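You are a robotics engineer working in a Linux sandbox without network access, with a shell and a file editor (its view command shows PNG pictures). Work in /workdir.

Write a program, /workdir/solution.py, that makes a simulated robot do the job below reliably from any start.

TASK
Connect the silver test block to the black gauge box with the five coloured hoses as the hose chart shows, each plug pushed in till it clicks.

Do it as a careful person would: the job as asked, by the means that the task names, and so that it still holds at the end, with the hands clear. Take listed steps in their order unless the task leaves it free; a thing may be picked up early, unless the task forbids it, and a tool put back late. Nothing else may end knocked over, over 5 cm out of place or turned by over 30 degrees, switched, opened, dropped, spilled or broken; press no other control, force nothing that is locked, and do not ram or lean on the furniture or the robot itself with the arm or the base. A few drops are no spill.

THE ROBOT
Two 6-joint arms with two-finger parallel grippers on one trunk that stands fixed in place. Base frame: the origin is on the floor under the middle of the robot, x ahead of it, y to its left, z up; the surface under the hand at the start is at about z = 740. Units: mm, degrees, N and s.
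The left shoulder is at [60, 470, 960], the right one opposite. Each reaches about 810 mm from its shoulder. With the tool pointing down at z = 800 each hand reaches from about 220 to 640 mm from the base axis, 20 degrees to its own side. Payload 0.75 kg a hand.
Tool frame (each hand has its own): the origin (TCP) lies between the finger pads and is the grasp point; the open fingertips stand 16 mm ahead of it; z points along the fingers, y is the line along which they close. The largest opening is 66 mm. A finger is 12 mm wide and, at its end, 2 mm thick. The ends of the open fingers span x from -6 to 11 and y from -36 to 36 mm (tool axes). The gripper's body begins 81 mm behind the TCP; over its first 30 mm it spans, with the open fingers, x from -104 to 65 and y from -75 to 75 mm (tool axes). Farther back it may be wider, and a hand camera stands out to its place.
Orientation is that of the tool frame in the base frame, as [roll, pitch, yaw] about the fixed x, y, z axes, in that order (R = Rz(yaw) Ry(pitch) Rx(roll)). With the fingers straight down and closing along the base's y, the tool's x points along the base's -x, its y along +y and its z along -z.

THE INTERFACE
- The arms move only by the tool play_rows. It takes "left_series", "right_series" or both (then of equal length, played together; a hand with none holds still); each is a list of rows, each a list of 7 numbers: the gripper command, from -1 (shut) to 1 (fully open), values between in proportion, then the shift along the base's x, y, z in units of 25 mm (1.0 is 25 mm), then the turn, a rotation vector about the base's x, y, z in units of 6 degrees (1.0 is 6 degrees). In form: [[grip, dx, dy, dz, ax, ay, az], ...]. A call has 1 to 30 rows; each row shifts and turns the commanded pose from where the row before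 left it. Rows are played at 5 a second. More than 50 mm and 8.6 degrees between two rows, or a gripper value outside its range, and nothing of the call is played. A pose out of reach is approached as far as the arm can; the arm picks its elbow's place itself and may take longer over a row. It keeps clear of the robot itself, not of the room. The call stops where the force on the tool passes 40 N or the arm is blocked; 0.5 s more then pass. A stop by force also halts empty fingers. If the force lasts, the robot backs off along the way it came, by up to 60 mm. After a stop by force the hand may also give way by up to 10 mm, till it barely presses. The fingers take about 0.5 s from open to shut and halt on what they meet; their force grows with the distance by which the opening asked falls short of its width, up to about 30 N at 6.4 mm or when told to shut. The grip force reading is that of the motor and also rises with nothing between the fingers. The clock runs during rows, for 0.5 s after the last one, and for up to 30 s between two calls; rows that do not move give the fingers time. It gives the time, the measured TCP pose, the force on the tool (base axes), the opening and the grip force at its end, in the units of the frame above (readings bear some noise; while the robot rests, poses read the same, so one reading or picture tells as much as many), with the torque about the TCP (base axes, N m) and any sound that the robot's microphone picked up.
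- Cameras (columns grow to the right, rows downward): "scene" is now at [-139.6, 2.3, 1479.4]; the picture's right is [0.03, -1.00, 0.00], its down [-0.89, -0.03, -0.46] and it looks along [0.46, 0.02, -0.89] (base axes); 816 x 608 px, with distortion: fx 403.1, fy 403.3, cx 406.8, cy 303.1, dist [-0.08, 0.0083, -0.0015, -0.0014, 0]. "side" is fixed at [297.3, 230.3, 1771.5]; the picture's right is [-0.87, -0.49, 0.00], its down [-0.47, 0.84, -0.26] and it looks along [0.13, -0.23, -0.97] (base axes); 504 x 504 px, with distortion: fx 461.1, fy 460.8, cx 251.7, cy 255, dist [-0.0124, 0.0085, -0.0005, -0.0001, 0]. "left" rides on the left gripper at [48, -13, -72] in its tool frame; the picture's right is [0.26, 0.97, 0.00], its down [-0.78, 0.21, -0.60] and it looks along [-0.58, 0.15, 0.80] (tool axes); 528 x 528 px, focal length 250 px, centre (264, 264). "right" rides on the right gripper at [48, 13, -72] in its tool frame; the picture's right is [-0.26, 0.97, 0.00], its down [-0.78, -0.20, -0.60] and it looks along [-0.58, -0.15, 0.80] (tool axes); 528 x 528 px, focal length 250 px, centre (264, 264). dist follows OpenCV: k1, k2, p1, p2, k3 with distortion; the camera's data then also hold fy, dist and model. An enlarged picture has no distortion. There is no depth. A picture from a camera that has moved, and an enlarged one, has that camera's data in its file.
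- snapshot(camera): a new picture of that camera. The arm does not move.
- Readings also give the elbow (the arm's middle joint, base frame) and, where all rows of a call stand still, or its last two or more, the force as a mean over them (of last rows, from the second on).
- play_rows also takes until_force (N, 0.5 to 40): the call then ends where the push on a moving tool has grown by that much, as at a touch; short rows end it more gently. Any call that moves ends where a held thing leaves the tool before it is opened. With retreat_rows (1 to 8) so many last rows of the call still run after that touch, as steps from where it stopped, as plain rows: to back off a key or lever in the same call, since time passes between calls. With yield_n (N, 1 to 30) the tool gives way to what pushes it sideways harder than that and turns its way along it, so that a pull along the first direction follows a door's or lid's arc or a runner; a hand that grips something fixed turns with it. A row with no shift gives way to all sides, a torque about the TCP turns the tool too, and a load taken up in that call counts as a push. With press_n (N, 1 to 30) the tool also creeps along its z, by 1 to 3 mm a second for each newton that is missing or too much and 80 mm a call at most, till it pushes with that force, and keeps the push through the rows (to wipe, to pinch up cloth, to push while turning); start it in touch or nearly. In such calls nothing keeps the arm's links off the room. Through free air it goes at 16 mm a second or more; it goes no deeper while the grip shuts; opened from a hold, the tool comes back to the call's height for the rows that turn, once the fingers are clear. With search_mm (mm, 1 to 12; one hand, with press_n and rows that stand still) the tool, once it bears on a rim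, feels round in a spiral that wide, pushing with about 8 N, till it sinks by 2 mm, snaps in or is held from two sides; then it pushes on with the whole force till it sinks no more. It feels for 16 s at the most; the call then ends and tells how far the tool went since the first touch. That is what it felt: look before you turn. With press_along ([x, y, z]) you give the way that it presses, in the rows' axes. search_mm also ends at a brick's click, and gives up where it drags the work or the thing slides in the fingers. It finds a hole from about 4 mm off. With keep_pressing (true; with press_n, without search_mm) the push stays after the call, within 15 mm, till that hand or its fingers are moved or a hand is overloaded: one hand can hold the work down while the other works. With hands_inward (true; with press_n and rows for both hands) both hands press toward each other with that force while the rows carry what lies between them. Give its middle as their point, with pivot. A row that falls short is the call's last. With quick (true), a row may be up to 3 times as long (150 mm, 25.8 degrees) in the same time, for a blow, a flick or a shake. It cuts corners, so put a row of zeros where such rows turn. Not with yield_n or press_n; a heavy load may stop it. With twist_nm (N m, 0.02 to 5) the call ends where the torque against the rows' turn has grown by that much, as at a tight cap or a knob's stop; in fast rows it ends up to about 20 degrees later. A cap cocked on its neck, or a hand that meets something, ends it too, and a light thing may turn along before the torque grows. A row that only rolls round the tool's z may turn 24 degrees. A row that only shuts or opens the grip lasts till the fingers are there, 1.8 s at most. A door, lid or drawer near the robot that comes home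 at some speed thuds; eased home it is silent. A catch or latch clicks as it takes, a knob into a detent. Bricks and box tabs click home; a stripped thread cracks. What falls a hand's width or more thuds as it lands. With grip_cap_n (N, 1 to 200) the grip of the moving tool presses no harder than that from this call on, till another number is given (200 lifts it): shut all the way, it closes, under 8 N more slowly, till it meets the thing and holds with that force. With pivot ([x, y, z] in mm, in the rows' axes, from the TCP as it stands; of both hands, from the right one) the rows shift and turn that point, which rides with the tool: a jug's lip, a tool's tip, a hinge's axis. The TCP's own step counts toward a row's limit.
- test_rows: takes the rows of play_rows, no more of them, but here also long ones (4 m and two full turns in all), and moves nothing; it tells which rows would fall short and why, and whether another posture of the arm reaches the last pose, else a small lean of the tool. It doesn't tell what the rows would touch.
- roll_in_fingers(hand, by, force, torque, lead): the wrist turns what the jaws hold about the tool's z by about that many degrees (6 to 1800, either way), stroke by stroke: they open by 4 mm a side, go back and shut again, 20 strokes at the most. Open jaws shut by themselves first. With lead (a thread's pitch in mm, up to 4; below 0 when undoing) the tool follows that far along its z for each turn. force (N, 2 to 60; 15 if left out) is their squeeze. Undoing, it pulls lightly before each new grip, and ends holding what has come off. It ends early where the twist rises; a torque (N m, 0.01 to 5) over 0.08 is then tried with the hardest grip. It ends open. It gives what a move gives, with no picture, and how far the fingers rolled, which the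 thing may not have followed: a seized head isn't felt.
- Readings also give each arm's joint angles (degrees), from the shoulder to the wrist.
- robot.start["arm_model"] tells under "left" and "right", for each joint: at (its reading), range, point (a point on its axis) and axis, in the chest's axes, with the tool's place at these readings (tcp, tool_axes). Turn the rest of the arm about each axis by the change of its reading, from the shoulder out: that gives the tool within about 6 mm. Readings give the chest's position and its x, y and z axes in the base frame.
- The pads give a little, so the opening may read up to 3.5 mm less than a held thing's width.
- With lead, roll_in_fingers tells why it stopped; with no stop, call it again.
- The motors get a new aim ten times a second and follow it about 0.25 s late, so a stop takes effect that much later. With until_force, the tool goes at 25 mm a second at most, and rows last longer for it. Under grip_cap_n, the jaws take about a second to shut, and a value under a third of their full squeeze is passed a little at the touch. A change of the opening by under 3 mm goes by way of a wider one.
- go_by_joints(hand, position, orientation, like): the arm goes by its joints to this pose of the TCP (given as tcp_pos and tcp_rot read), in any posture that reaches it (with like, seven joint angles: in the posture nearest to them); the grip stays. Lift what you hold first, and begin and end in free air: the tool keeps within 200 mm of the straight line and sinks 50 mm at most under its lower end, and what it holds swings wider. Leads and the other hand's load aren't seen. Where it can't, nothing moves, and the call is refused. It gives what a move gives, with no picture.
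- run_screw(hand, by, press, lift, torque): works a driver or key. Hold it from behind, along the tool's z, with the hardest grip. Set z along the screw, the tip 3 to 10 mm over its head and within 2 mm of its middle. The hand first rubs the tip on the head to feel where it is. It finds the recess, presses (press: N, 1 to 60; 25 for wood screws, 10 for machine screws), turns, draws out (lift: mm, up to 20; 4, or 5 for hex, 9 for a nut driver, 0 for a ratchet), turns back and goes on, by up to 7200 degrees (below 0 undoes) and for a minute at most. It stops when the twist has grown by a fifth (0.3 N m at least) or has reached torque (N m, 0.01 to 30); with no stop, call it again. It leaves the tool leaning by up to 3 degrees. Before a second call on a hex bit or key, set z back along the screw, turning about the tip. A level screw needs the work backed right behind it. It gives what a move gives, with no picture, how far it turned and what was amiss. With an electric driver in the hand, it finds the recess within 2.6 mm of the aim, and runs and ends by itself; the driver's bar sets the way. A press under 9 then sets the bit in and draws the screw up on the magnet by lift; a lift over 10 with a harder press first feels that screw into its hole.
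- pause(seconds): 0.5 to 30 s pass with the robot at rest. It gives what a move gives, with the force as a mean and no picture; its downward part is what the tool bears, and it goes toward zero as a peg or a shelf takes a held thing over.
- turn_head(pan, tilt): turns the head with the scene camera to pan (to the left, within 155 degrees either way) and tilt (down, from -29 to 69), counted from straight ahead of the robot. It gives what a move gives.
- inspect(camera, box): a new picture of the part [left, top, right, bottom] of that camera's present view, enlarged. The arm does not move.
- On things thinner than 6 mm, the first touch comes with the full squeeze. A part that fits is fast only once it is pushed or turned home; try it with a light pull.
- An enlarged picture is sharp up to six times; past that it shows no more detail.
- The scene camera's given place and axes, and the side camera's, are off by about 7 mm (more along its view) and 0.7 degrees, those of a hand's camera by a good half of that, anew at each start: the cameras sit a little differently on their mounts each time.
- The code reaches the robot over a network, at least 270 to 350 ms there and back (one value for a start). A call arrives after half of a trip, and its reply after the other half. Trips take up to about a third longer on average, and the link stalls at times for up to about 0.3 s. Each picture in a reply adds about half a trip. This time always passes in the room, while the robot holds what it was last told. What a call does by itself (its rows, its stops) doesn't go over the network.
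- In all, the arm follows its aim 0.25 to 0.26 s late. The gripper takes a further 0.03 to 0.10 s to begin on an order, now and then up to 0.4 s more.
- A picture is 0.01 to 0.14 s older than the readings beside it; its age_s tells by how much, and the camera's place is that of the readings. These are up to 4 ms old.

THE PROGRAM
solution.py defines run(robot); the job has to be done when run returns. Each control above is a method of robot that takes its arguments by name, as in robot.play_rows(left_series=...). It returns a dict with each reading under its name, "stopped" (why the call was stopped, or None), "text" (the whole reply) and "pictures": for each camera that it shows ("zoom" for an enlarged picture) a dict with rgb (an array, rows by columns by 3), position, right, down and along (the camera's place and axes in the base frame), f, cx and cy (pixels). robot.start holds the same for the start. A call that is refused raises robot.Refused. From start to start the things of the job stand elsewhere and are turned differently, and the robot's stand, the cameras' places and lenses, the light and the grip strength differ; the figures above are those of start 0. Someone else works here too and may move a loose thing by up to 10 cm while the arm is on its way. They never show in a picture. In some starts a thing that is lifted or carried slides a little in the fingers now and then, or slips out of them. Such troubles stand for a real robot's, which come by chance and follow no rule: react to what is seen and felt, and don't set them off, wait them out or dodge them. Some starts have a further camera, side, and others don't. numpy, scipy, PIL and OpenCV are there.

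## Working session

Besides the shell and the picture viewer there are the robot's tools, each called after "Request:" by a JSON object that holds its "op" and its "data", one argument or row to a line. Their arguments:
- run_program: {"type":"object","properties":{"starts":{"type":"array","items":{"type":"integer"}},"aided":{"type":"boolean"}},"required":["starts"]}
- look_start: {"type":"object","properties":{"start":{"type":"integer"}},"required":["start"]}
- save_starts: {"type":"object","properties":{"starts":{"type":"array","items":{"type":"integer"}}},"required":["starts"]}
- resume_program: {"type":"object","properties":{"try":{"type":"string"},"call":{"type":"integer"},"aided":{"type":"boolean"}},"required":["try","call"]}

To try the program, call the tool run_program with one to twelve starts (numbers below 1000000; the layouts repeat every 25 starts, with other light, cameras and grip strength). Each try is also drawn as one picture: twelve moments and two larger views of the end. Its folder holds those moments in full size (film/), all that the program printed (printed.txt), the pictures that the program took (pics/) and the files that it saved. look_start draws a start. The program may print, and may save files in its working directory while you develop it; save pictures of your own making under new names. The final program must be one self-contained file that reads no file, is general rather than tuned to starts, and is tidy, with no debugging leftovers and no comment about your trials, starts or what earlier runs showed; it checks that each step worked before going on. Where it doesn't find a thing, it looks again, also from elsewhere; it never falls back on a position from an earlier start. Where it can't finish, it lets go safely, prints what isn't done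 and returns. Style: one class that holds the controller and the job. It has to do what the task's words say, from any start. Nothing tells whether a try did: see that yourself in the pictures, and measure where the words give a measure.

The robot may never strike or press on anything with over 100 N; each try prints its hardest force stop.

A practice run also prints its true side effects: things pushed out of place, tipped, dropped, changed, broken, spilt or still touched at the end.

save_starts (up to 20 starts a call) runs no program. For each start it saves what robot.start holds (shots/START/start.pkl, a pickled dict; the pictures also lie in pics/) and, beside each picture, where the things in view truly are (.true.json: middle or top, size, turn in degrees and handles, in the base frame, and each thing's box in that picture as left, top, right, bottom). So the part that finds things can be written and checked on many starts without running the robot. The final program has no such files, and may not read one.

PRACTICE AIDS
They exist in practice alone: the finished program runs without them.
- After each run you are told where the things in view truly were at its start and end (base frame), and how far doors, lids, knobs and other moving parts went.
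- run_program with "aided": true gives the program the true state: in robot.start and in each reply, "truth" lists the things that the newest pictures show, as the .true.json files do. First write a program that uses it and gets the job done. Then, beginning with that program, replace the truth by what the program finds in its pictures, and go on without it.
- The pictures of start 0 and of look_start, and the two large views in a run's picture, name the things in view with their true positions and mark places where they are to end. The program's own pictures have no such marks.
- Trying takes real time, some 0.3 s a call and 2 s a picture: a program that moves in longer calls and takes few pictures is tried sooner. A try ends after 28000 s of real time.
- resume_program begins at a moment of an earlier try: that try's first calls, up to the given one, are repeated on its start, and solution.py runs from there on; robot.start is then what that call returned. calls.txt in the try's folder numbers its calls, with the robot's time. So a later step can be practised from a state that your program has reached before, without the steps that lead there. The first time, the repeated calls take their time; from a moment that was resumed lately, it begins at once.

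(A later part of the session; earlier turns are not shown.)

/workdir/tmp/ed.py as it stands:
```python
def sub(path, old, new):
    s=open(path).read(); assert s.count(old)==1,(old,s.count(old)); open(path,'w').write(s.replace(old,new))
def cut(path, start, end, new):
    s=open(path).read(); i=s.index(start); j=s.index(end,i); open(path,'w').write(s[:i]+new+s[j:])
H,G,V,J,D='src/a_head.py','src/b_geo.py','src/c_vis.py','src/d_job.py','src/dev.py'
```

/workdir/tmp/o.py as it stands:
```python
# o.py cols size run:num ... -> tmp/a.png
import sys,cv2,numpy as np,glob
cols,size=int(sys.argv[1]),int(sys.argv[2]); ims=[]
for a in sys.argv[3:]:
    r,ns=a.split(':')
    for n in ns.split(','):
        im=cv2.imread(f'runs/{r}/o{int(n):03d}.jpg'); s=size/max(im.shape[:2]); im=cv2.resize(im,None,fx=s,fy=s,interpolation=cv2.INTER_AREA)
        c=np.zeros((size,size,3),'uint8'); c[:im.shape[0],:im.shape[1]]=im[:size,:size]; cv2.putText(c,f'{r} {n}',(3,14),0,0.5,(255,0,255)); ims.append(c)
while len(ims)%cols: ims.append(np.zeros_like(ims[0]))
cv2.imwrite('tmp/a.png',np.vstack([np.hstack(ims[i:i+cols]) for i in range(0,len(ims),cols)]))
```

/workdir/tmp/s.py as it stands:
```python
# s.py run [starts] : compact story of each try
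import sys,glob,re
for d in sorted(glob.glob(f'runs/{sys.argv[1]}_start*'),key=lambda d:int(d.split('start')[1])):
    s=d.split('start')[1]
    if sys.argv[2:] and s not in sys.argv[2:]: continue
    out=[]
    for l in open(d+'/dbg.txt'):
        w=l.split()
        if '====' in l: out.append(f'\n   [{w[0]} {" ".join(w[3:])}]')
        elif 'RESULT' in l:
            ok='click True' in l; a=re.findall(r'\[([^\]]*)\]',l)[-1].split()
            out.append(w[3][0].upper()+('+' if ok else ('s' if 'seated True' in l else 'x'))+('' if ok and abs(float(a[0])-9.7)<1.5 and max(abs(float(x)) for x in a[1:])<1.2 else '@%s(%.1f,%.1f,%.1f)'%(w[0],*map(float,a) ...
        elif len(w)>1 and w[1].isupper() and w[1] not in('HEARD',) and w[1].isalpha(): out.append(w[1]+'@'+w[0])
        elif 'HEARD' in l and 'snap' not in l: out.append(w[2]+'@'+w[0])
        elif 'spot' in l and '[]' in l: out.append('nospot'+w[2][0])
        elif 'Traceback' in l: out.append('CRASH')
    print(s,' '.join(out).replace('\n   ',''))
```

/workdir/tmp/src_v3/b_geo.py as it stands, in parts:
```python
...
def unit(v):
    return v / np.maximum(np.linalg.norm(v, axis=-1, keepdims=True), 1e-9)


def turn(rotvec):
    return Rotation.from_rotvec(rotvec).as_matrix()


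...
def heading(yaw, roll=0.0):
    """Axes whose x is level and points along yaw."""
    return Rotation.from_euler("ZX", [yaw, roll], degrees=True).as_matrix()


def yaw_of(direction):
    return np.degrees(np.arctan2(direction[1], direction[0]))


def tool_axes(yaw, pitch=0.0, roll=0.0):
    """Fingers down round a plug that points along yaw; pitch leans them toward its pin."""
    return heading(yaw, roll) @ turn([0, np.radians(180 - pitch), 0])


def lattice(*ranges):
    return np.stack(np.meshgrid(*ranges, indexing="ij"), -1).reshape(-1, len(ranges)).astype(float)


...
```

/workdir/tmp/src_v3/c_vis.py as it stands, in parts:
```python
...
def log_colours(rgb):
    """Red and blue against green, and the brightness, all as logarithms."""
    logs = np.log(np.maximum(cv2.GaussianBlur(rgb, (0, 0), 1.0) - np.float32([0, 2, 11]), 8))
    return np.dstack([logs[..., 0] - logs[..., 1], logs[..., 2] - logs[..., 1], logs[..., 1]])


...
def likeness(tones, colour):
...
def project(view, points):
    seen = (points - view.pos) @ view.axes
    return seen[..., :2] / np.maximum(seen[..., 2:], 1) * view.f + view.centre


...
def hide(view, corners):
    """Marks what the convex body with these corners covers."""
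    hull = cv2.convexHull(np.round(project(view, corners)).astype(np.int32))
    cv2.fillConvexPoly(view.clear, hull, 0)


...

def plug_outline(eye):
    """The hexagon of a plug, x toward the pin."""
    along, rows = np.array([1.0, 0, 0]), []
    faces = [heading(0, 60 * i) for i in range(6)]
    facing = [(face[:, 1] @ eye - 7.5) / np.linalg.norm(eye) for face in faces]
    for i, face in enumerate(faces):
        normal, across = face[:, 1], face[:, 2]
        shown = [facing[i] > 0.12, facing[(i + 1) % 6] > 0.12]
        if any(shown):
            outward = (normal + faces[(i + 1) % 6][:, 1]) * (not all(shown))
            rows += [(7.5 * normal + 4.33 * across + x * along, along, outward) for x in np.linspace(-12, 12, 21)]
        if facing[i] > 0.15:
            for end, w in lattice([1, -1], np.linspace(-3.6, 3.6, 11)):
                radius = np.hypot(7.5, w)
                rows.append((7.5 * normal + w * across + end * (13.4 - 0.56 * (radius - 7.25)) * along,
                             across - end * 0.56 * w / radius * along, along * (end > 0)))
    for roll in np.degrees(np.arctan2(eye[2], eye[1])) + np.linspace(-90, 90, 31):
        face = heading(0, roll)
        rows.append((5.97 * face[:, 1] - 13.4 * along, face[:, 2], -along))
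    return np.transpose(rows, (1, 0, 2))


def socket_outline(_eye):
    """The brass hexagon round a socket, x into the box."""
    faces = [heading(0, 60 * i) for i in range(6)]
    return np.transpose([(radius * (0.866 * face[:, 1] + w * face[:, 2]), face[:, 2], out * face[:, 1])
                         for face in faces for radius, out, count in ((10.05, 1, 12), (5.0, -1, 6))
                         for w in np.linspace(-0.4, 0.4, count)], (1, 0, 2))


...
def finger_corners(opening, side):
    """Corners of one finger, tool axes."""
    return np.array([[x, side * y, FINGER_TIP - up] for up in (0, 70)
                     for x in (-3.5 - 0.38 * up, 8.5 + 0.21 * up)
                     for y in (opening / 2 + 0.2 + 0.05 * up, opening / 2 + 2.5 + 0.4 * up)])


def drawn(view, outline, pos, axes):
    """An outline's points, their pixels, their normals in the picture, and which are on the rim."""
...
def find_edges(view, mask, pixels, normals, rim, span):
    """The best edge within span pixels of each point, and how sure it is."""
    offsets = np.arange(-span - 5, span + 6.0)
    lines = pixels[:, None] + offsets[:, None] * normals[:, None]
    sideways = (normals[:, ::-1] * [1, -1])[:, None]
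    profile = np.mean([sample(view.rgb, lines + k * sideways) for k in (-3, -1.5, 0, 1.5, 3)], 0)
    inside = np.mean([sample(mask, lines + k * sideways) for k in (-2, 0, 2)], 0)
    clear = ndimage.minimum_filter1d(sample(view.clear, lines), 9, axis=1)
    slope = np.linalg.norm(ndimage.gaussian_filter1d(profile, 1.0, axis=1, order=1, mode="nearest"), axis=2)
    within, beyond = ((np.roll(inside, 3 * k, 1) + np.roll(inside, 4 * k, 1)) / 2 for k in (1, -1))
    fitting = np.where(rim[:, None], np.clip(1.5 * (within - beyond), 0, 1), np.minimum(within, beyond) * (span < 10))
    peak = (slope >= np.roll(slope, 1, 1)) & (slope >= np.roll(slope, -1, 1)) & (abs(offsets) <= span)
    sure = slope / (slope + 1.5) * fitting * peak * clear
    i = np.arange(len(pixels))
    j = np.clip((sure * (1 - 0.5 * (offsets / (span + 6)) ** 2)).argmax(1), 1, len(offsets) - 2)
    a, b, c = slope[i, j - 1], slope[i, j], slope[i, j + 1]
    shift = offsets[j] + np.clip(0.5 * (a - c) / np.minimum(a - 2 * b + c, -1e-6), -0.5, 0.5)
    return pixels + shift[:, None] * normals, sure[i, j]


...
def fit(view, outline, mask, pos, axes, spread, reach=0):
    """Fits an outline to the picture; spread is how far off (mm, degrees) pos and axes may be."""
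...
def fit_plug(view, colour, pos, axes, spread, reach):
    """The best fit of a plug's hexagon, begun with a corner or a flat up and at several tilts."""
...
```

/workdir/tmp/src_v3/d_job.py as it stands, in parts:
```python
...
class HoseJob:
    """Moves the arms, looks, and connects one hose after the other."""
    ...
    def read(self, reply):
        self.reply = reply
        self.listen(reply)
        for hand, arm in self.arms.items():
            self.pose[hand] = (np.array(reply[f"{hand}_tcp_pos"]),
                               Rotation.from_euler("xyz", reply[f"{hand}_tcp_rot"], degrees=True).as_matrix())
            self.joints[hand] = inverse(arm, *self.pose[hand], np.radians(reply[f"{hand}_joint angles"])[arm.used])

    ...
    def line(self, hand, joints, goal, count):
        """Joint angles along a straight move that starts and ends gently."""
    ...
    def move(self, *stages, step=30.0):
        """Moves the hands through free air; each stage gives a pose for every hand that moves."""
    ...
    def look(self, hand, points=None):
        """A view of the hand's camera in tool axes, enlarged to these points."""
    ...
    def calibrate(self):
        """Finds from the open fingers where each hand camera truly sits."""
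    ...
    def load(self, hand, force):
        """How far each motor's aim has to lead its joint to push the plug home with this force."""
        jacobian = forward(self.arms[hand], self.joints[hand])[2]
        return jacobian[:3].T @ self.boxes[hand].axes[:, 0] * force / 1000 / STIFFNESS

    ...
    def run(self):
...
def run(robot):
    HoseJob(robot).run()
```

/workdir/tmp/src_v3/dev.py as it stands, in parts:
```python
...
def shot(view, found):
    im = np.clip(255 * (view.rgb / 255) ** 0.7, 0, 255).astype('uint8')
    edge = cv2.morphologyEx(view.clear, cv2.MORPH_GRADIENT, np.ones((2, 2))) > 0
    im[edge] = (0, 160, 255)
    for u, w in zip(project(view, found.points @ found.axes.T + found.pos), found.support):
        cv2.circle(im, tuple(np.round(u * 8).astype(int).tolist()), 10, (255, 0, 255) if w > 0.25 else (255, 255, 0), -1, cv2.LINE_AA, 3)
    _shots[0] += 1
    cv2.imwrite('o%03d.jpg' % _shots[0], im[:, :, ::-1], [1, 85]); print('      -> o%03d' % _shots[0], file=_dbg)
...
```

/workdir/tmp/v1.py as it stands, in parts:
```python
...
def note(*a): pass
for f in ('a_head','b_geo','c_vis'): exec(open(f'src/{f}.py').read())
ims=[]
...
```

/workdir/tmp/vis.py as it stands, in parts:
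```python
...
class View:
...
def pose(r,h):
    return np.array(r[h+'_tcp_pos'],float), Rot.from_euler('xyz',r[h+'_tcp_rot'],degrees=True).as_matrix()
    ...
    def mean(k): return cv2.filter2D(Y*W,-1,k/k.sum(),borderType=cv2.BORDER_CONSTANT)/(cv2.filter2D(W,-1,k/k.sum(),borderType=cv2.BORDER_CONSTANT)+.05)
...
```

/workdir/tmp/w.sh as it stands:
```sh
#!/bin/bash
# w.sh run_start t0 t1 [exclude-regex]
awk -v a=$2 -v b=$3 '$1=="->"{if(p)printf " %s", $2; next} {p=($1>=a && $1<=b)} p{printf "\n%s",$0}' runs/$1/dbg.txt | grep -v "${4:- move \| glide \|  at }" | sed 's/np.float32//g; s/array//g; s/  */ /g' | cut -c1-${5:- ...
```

```bash
cd /workdir && cat > tmp/k.py <<'EOF'
import sys,glob,pickle,time
def note(*a): pass
def keep(*a): pass
for f in ('a_head','b_geo','c_vis'): exec(open(f'src/{f}.py').read())
np.set_printoptions(precision=2,suppress=True,linewidth=200)
cv2.setNumThreads(1)
def cases(pat):
    out=[]
    for d in sorted(glob.glob(f'runs/{pat}')):
        Z=sorted(glob.glob(d+'/pics/*_zoom.png'),key=lambda p:int(p.split('/')[-1].split('_')[0]))
        try: K=pickle.load(open(d+'/kept.pkl','rb'))
        except Exception: continue
        for n,t,gaps,mats,pos,axes,f,centre,hid,args in K:
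            hand='left' if pos[1]<0 else 'right'
            if n>=len(Z): continue
            out.append(SimpleNamespace(run=d[5:],t=t,file=Z[n],hand=hand,gap=gaps[hand],mat=mats[hand],pos=pos,axes=axes,f=f,centre=centre,hid=hid,args=args,colour=args[0],held=gaps[hand]<20))
    return out
def view_of(c):
    rgb=cv2.imread(c.file)[:,:,::-1].astype(np.float32)
    v=SimpleNamespace(rgb=rgb,tones=log_colours(rgb)-c.mat,clear=np.ones(rgb.shape[:2],np.float32),pos=c.pos,axes=c.axes,f=c.f,centre=c.centre)
    if c.hid:
        for s in (1,-1): hide(v,finger_corners(c.gap,s))
    return v
def overlay(v,found,txt='',size=380,base=None):
    im=np.clip(255*(v.rgb/255)**0.7,0,255).astype('uint8') if base is None else base
    im=np.ascontiguousarray(im)
    c=project(v,found.pos); r=22*v.f/((found.pos-v.pos)@v.axes[:,2]); s=size/(2*r)
    M=np.array([[s,0,size/2-s*c[0]],[0,s,size/2-s*c[1]]]); im=cv2.warpAffine(im,M,(size,size),flags=cv2.INTER_LINEAR)
    for u,w in zip(project(v,found.points@found.axes.T+found.pos),found.support):
        cv2.circle(im,tuple(np.round((M@np.r_[u,1])*8).astype(int).tolist()),7,(255,0,255) if w>0.25 else (0,255,255),-1,cv2.LINE_AA,3)
    cv2.putText(im,txt,(2,12),0,0.42,(255,255,0)); return im[:,:,::-1]
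def grid(ims,cols):
    while len(ims)%cols: ims.append(np.zeros_like(ims[0]))
    cv2.imwrite('tmp/a.png',np.vstack([np.hstack(ims[i:i+cols]) for i in range(0,len(ims),cols)]))
def pitch(f): return np.degrees(np.arcsin(f.axes[2,0]))
EOF
cat > tmp/k1.py <<'EOF'
exec(open('tmp/k.py').read())
C=[c for c in cases('024*') if c.held]; print(len(C))
rng=np.random.default_rng(0); ims=[]
for col in ('white','green','red','blue'):
    S=[c for c in C if c.colour==col]
    for i in rng.choice(len(S),5,replace=False):
        c=S[i]; v=view_of(c); t=time.time(); f=fit_plug(v,*c.args); dt=time.time()-t
        ims.append(overlay(v,f,f'{c.run[9:]} {c.t:.0f} {c.hand[0]} g{c.gap} q{f.quality:.2f} p{pitch(f):.0f} {f.pos.round(1)}'))
print(dt); grid(ims,5)
EOF
python3 tmp/k1.py
```

```text
563
0.14517831802368164
```

View /workdir/tmp/a.png

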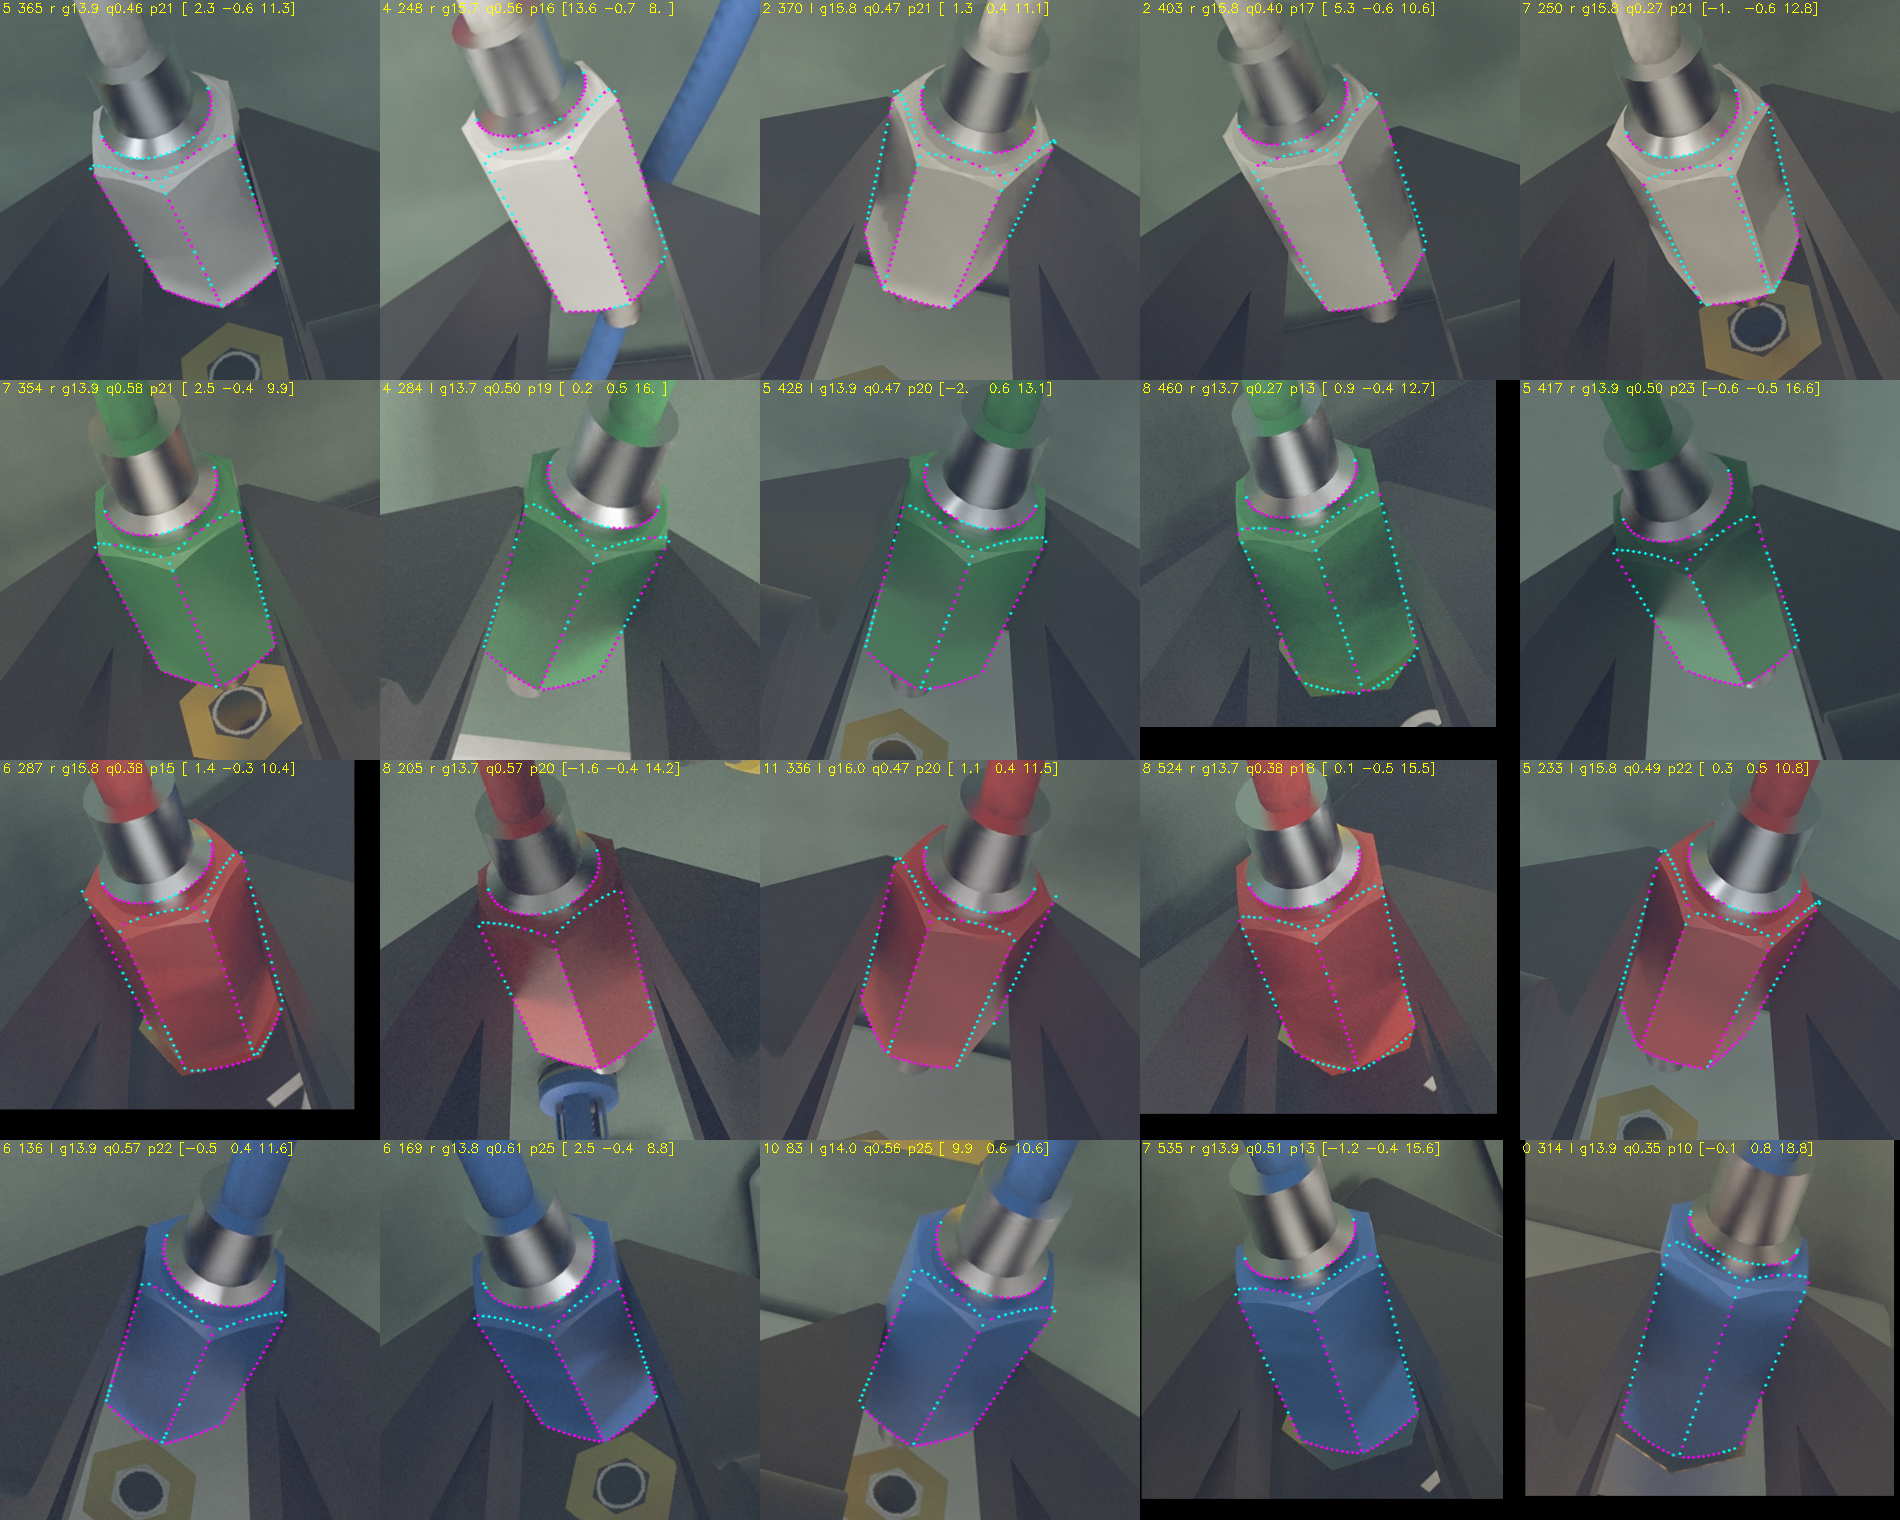

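```bash
cd /workdir && cat src/a_head.py src/b_geo.py src/c_vis.py src/d_job.py src/dev.py > solution.py && cat >> solution.py <<'EOF'
def _run(self):
    self.calibrate()
    for P in ([458,235,748.5],[402,232,748.5]):
        P=np.array(P)
        ax=tool_axes(0,-30)
        self.move({"left": (P+[0,0,125]-ax@self.camera['left'].pos+[0,0,40], ax)},{"left": (P+[0,0,118]-ax@self.camera['left'].pos, ax)})
        pos,axes=self.pose['left']
        v=self.look('left',(P+lattice([-35,35],[-35,35],[0])-pos)@axes)
        pos,axes=self.pose['left']
        col='yellow' if P[0]>450 else 'red'
        f=fit_plug(v,col,axes.T@(P-pos),axes.T@heading(85),[6,6,6,8,5,8],14); shot(v,f); note(f.pos,f.quality)
HoseJob.run = _run
EOF
```

```text
(no output)
```

Request:
{"op": "run_program", "data": {
  "starts": [0]
}}

```text
start 0: the program ran to its end; ended at 12 s after 7 calls; force stops 0; side effects: th block is still touched; picture: runs/025_start0/film.png
truly, at the start (base frame, mm): blue test hose middle [419.0, 43.0, 743.0]; blue test plug middle [413.0, 317.0, 749.0], turned 9.0 degrees; blue test plug middle [413.0, -231.0, 749.0], turned 169.0 degrees; green test hose middle [271.0, -36.0, 743.0]; green test plug middle [274.0, 238.0, 749.0], turned 170.0 degrees; green test plug middle [268.0, -310.0, 749.0], turned 0.0 degrees; red test hose middle [396.0, -43.0, 743.0]; red test plug middle [402.0, 232.0, 749.0], turned 162.0 degrees; red test plug middle [397.0, -317.0, 749.0], turned 173.0 degrees; yellow test hose middle [449.0, -39.0, 743.0]; yellow test plug middle [458.0, 235.0, 749.0], turned -1.0 degrees; yellow test plug middle [441.0, -313.0, 749.0], turned 1.0 degrees; white test hose middle [328.0, 29.0, 743.0]; white test plug middle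 [327.0, 304.0, 749.0], turned 171.0 degrees; white test plug middle [329.0, -244.0, 749.0], turned 1.0 degrees; black gauge box middle [551.0, -132.0, 776.0], turned -82.0 degrees
truly, at the end (base frame, mm): blue test hose middle [419.0, 43.0, 743.0]; blue test plug middle [413.0, 317.0, 749.0], turned 9.0 degrees; blue test plug middle [413.0, -231.0, 749.0], turned 169.0 degrees; green test hose middle [271.0, -36.0, 743.0]; green test plug middle [274.0, 238.0, 749.0], turned 170.0 degrees; green test plug middle [268.0, -310.0, 749.0], turned 0.0 degrees; red test hose middle [396.0, -43.0, 743.0]; red test plug middle [402.0, 232.0, 749.0], turned 162.0 degrees; red test plug middle [397.0, -317.0, 749.0], turned 173.0 degrees; yellow test hose middle [449.0, -39.0, 743.0]; yellow test plug middle [458.0, 235.0, 749.0], turned -1.0 degrees; yellow test plug middle [441.0, -313.0, 749.0], turned 1.0 degrees; white test hose middle [328.0, 29.0, 743.0]; white test plug middle [327.0, 304.0, 749.0], turned 171.0 degrees; white test plug middle [329.0, -244.0, 749.0], turned 1.0 degrees; silver test block middle [569.0, 182.0, 773.0], turned -83.0 degrees
```

```bash
cd /workdir && cat > tmp/k2.py <<'EOF'
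exec(open('tmp/k.py').read())
ims=[]
for c in cases('025*'):
    v=view_of(c); f=fit_plug(v,*c.args); eye=f.axes.T@(v.pos-f.pos); print(f.quality,eye)
    n=unit(eye*[0,1,1]); side=np.cross(n,[1,0,0])
    S=22; X,Y=np.meshgrid(np.arange(-32,30,1/S),np.arange(-11,11,1/S))
    P=(X[...,None]*[1,0,0]+Y[...,None]*side)@f.axes.T+f.pos
    o=np.clip(255*(cv2.remap(v.rgb,*project(v,P).astype(np.float32).transpose(2,0,1),cv2.INTER_CUBIC).clip(0)/255)**0.7,0,255).astype('uint8')[:,:,::-1].copy()
    for k in range(-32,30,2): cv2.line(o,((k+32)*S,0),((k+32)*S,25),(255,0,255),1); cv2.line(o,((k+32)*S,236),((k+32)*S,248),(255,0,255),1); cv2.putText(o,str(k),((k+32)*S+1,36),0,0.4,(255,0,255))
    for k in range(-10,11,2): cv2.line(o,(0,(k+11)*S),(25,(k+11)*S),(255,0,255),1); cv2.putText(o,str(k),(27,(k+11)*S+4),0,0.4,(255,0,255))
    ims.append(o)
grid(ims,1)
EOF
python3 tmp/k2.py
```

```text
0.5811053189023919 [ 12.04  -2.25 122.73]
0.5469351778907244 [ -8.37  -2.71 124.77]
```

View /workdir/tmp/a.png

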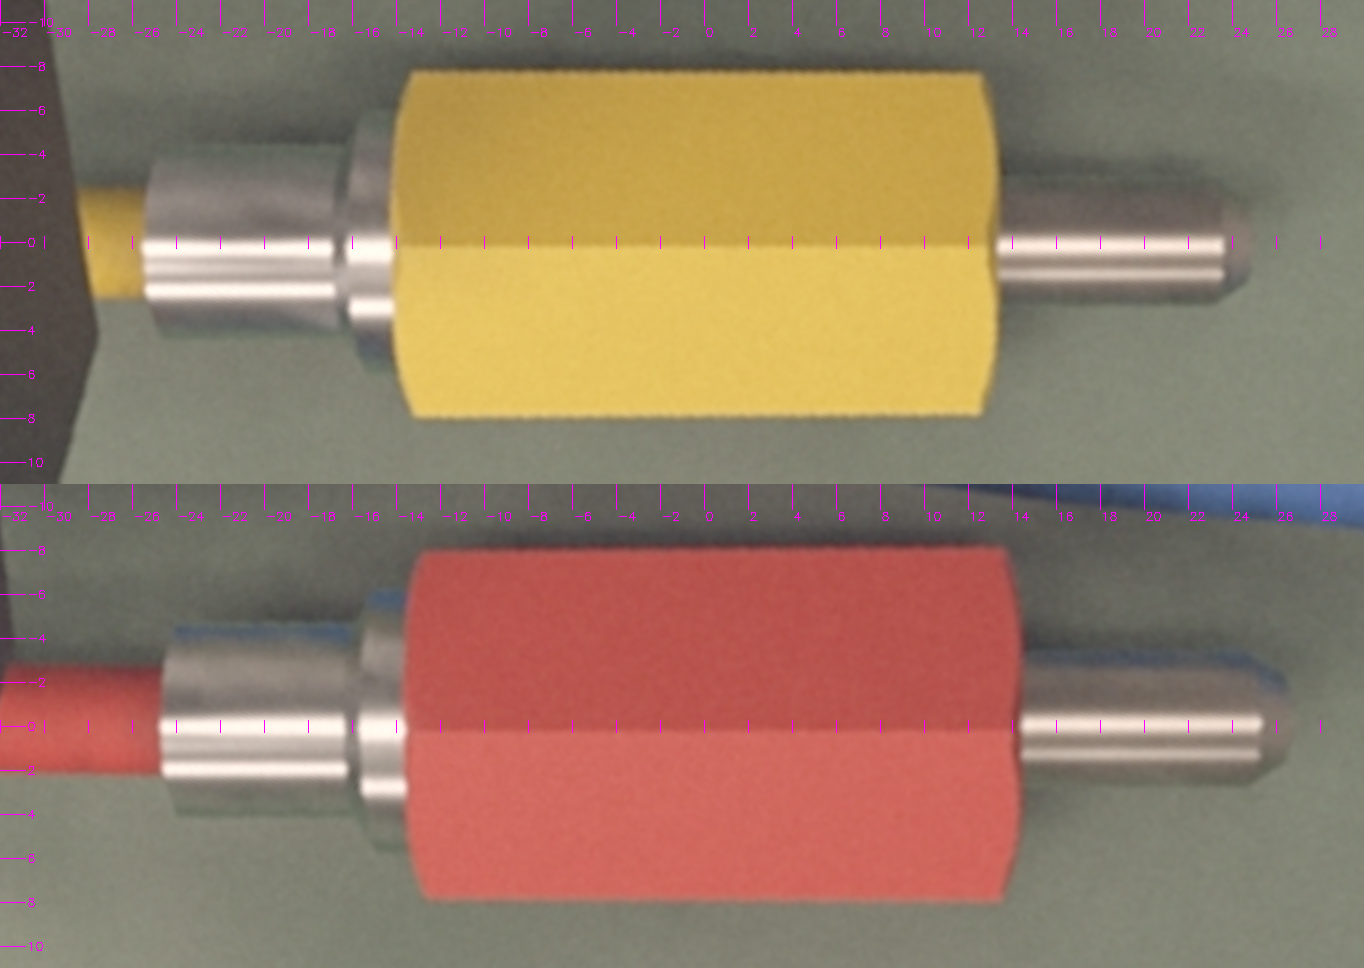

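```bash
cd /workdir; python3 - <<'EOF'
exec(open('tmp/ed.py').read())
cut(V,'def plug_outline','def socket_outline','''PP = [13.0, 0.56, 13.0, 15.0, 6.0, 16.0, 4.2, 23.5, 4.2, 7.5, 7.5]
def plug_outline(eye):
    """The hexagon and the ferrule of a plug, x toward the pin."""
    along, rows = np.array([1.0, 0, 0]), []
    faces = [heading(0, 60 * i) for i in range(6)]
    facing = [(face[:, 1] @ eye - 7.5) / np.linalg.norm(eye) for face in faces]
    for i, face in enumerate(faces):
        normal, across = face[:, 1], face[:, 2]
        shown = [facing[i] > 0.06, facing[(i + 1) % 6] > 0.06]
        if any(shown):
            outward = (normal + faces[(i + 1) % 6][:, 1]) * (not all(shown))
            k = (PP[9] if not all(shown) else 7.5) / 7.5
            rows += [(k * (7.5 * normal + 4.33 * across) + x * along, along, outward) for x in np.linspace(-12, 12, 17)]
        for end, w in lattice([1, -1], np.linspace(-3.6, 3.6, 9)):
            radius = np.hypot(7.5, w)
            rim = end > 0 or facing[i] < 0
            if facing[i] > 0.1 or end < 0 and -0.45 < facing[i] < 0:
                rows.append((7.5 * normal + w * across + end * (PP[0 if end > 0 else 2] - PP[1] * (radius - 7.5)) * along,
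                             across - end * PP[1] * w / radius * along, rim * (along if end > 0 else normal)))
    for x, radius, arc, count in ((-PP[3], PP[4], 100, 25), (-PP[5], PP[6], 70, 11), (-PP[7], PP[8], 70, 13)):
        for roll in np.degrees(np.arctan2(eye[2], eye[1])) + np.linspace(-arc, arc, count):
            face = heading(0, roll)
            rows.append((radius * face[:, 1] + x * along, face[:, 2], -face[:, 1] * (radius > 5)))
    return np.transpose(rows, (1, 0, 2))


''')
sub(V,'np.minimum(within, beyond) * (span < 10))','span < 10)')
EOF
cat > tmp/k3.py <<'EOF'
exec(open('tmp/k.py').read())
C=[c for c in cases('024*')]
rng=np.random.default_rng(1); S=[]
for i in rng.choice(len(C),150,replace=False):
    c=C[i]; v=view_of(c); f=fit_plug(v,*c.args)
    if f.quality>0.5: S.append((c,v,likeness(v.tones,c.colour),f))
S=S[:70]; print(len(S),np.mean([s[0].held for s in S]))
def resid():
    out=[]
    for c,v,m,f in S:
        g=fit(v,plug_outline,m,f.pos,f.axes,[3,3,3,5,5,5]); f.pos,f.axes=g.pos,g.axes
        pts,px,nr,rim=drawn(v,plug_outline,g.pos,g.axes); e,sure=find_edges(v,m,px,nr,rim,5)
        def mis(ch): return np.sum((project(v,plug_outline(g.axes.T@(v.pos-g.pos))[0]@(g.axes@turn(ch[3:])).T+g.pos+ch[:3])-e)*nr,1)
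        r=mis(np.zeros(6)); w=np.sqrt(sure/(1+r**2))
        A=np.transpose([(mis(1e-4*k)-r)/1e-4 for k in np.eye(6)]); B=[]
        for j in range(len(PP)):
            PP[j]+=1e-3; B.append((mis(np.zeros(6))-r)/1e-3); PP[j]-=1e-3
        A,B,r=A*w[:,None],np.transpose(B)*w[:,None],r*w
        Pj=np.eye(len(r))-A@np.linalg.pinv(A); out.append((Pj@B,Pj@r,g.quality))
    return out
for it in range(7):
    o=resid(); B=np.vstack([x[0] for x in o]); r=np.concatenate([x[1] for x in o])
    free=[1,2,3,4,5,6,7,8,9]
    d=-np.linalg.solve(B[:,free].T@B[:,free]+3*np.eye(len(free)),B[:,free].T@r)
    for j,x in zip(free,d): PP[j]+=1.3*x
    print(np.mean([x[2] for x in o]).round(3),np.array(PP))
grid([overlay(v,fit(v,plug_outline,m,f.pos,f.axes,[3,3,3,5,5,5]),f'{c.run[9:]} {c.t:.0f}') for c,v,m,f in S[:10]],5)
EOF
python3 tmp/k3.py
```

```text
70 0.7571428571428571
0.583 [13.    0.55 12.6  14.71  5.94 15.71  4.34 23.22  4.16  7.49  7.5 ]
0.651 [13.    0.55 12.54 14.65  5.95 15.64  4.33 23.67  4.38  7.49  7.5 ]
0.685 [13.    0.55 12.55 14.66  5.95 15.65  4.33 23.65  4.4   7.49  7.5 ]
0.69 [13.    0.55 12.54 14.65  5.95 15.64  4.33 23.65  4.4   7.49  7.5 ]
0.69 [13.    0.55 12.54 14.65  5.95 15.65  4.33 23.65  4.4   7.49  7.5 ]
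0.69 [13.    0.55 12.54 14.65  5.95 15.64  4.33 23.65  4.4   7.49  7.5 ]
0.69 [13.    0.55 12.54 14.65  5.95 15.64  4.33 23.65  4.4   7.49  7.5 ]
```

View /workdir/tmp/a.png

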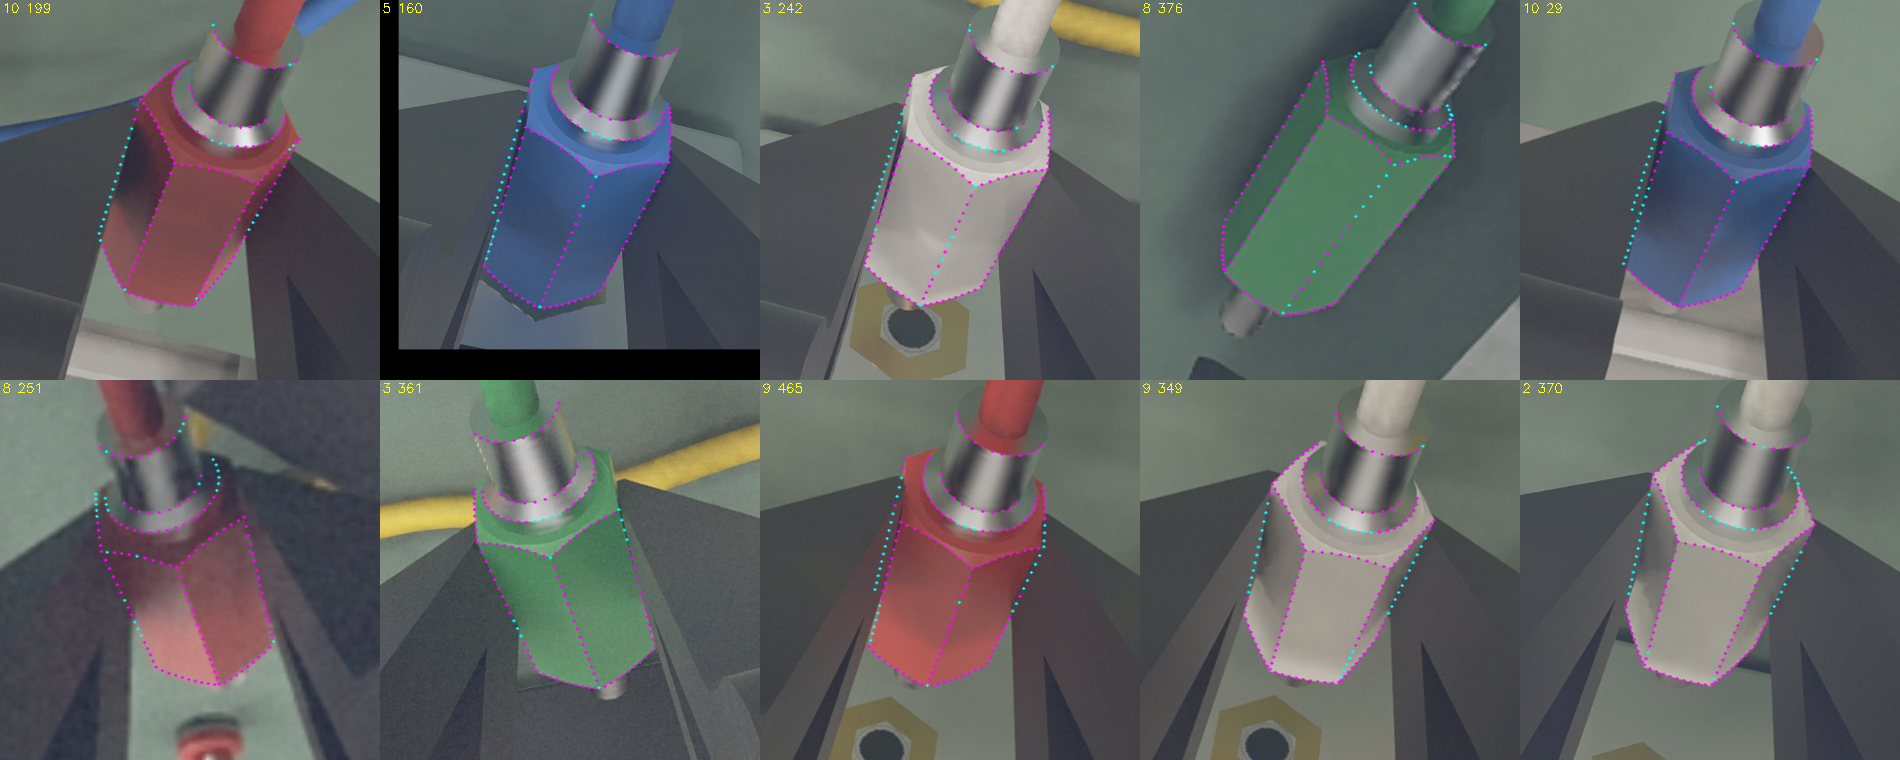

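```bash
cd /workdir && python3 - <<'EOF'
exec(open('tmp/ed.py').read())
cut(V,'PP = [','def socket_outline','''def plug_outline(eye):
    """The hexagon and the ferrule of a plug, x toward the pin."""
    along, rows = np.array([1.0, 0, 0]), []
    faces = [heading(0, 60 * i) for i in range(6)]
    facing = [(face[:, 1] @ eye - 7.5) / np.linalg.norm(eye) for face in faces]
    for i, face in enumerate(faces):
        normal, across = face[:, 1], face[:, 2]
        shown = [facing[i] > 0.1, facing[(i + 1) % 6] > 0.1]
        if any(shown):
            outward = (normal + faces[(i + 1) % 6][:, 1]) * (not all(shown))
            rows += [(7.5 * normal + 4.33 * across + x * along, along, outward) for x in np.linspace(-11.5, 11.5, 15)]
        ends = {1: along, -1: 0 * along} if shown[0] else {-1: normal} if -0.45 < facing[i] < 0 else {}
        for end, outward in ends.items():
            for w in np.linspace(-3.6, 3.6, 9):
                radius = np.hypot(7.5, w)
                rows.append((7.5 * normal + w * across + end * (12.77 - 0.55 * (radius - 7.5)) * along,
                             across - end * 0.55 * w / radius * along, outward))
    for x, radius, arc, count in ((-14.88, 5.95, 100, 25), (-15.88, 4.35, 70, 11), (-23.88, 4.4, 70, 13)):
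        for face in heading_rolls(np.degrees(np.arctan2(eye[2], eye[1])) + np.linspace(-arc, arc, count)):
            rows.append((radius * face[:, 1] + x * along, face[:, 2], -face[:, 1] * (radius > 5)))
    return np.transpose(rows, (1, 0, 2))


''')
s=open(V).read().replace('heading_rolls(','rolls(').replace('[heading(0, 60 * i) for i in range(6)]','rolls(range(0, 360, 60))'); open(V,'w').write(s)
sub(G,'def yaw_of','''def rolls(angles):
    return turn(np.outer(np.radians(angles), [1, 0, 0]))


def yaw_of''')
EOF
cat > tmp/k4.py <<'EOF'
exec(open('tmp/k.py').read())
part=int(sys.argv[1])
C=[c for c in cases('024*')][part::2]
R=[]
for c in C:
    v=view_of(c); col,pos,axes,spread,reach=c.args; m=likeness(v.tones,col); out={}
    for roll in (0,15,30,45):
        for tilt in (0,-1,1):
            for dz in (0,-5,5):
                if dz and (tilt or roll%30): continue
                f=fit(v,plug_outline,m,pos+dz*unit(pos-v.pos),axes@turn([0,np.radians(tilt*spread[4]*0.8),0])@heading(0,roll),spread,reach)
                out[roll,tilt,dz]=f
    R.append((c,out))
pickle.dump(R,open(f'tmp/k4_{part}.pkl','wb'))
EOF
time (python3 tmp/k4.py 0 & python3 tmp/k4.py 1; wait)
cat > tmp/k5.py <<'EOF'
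exec(open('tmp/k.py').read())
R=pickle.load(open('tmp/k4_0.pkl','rb'))+pickle.load(open('tmp/k4_1.pkl','rb'))
tip=lambda f:f.pos+24.4*f.axes[:,0]
for held in (True,False):
    RR=[r for r in R if r[0].held==held]
    Q=np.array([max(f.quality for f in o.values()) for c,o in RR]); print('held',held,len(RR),np.percentile(Q,[1,3,5,10,25,50,90]))
    for name,keys in (('0/30',[(0,0,0),(30,0,0)]),('tilts',[(r,t,0) for r in (0,30) for t in (0,-1,1)]),('4rolls',[(r,0,0) for r in (0,15,30,45)]),('12',[(r,t,0) for r in (0,15,30,45) for t in (0,-1,1)])):
        e=np.array([np.linalg.norm(tip(max((o[k] for k in keys),key=lambda f:f.quality))-tip(max(o.values(),key=lambda f:f.quality))) for c,o in RR])
        print('  ',name,(e[Q>0.45]>0.7).sum(),(e[Q>0.45]>2).sum())
RR=sorted([r for r in R if r[0].held==(sys.argv[1]=='h')],key=lambda r:max(f.quality for f in r[1].values()))
ims=[]
for c,o in RR[int(sys.argv[2])::int(sys.argv[3])][:20]:
    f=max(o.values(),key=lambda f:f.quality); ims.append(overlay(view_of(c),f,f'{c.run[9:]} {c.t:.0f} {c.hand[0]} g{c.gap} q{f.quality:.2f} p{pitch(f):.0f} {f.pos.round(0)}',330))
grid(ims,5)
EOF
python3 tmp/k5.py h 0 2
```

```text
held True 563 [0.29 0.35 0.44 0.56 0.65 0.69 0.78]
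   0/30 53 22
   tilts 20 5
   4rolls 42 17
   12 2 0
held False 225 [0.27 0.35 0.41 0.49 0.61 0.67 0.75]
   0/30 100 40
   tilts 26 16
   4rolls 75 24
   12 8 4
real	2m3.218s
user	4m3.669s
sys	0m0.845s
```

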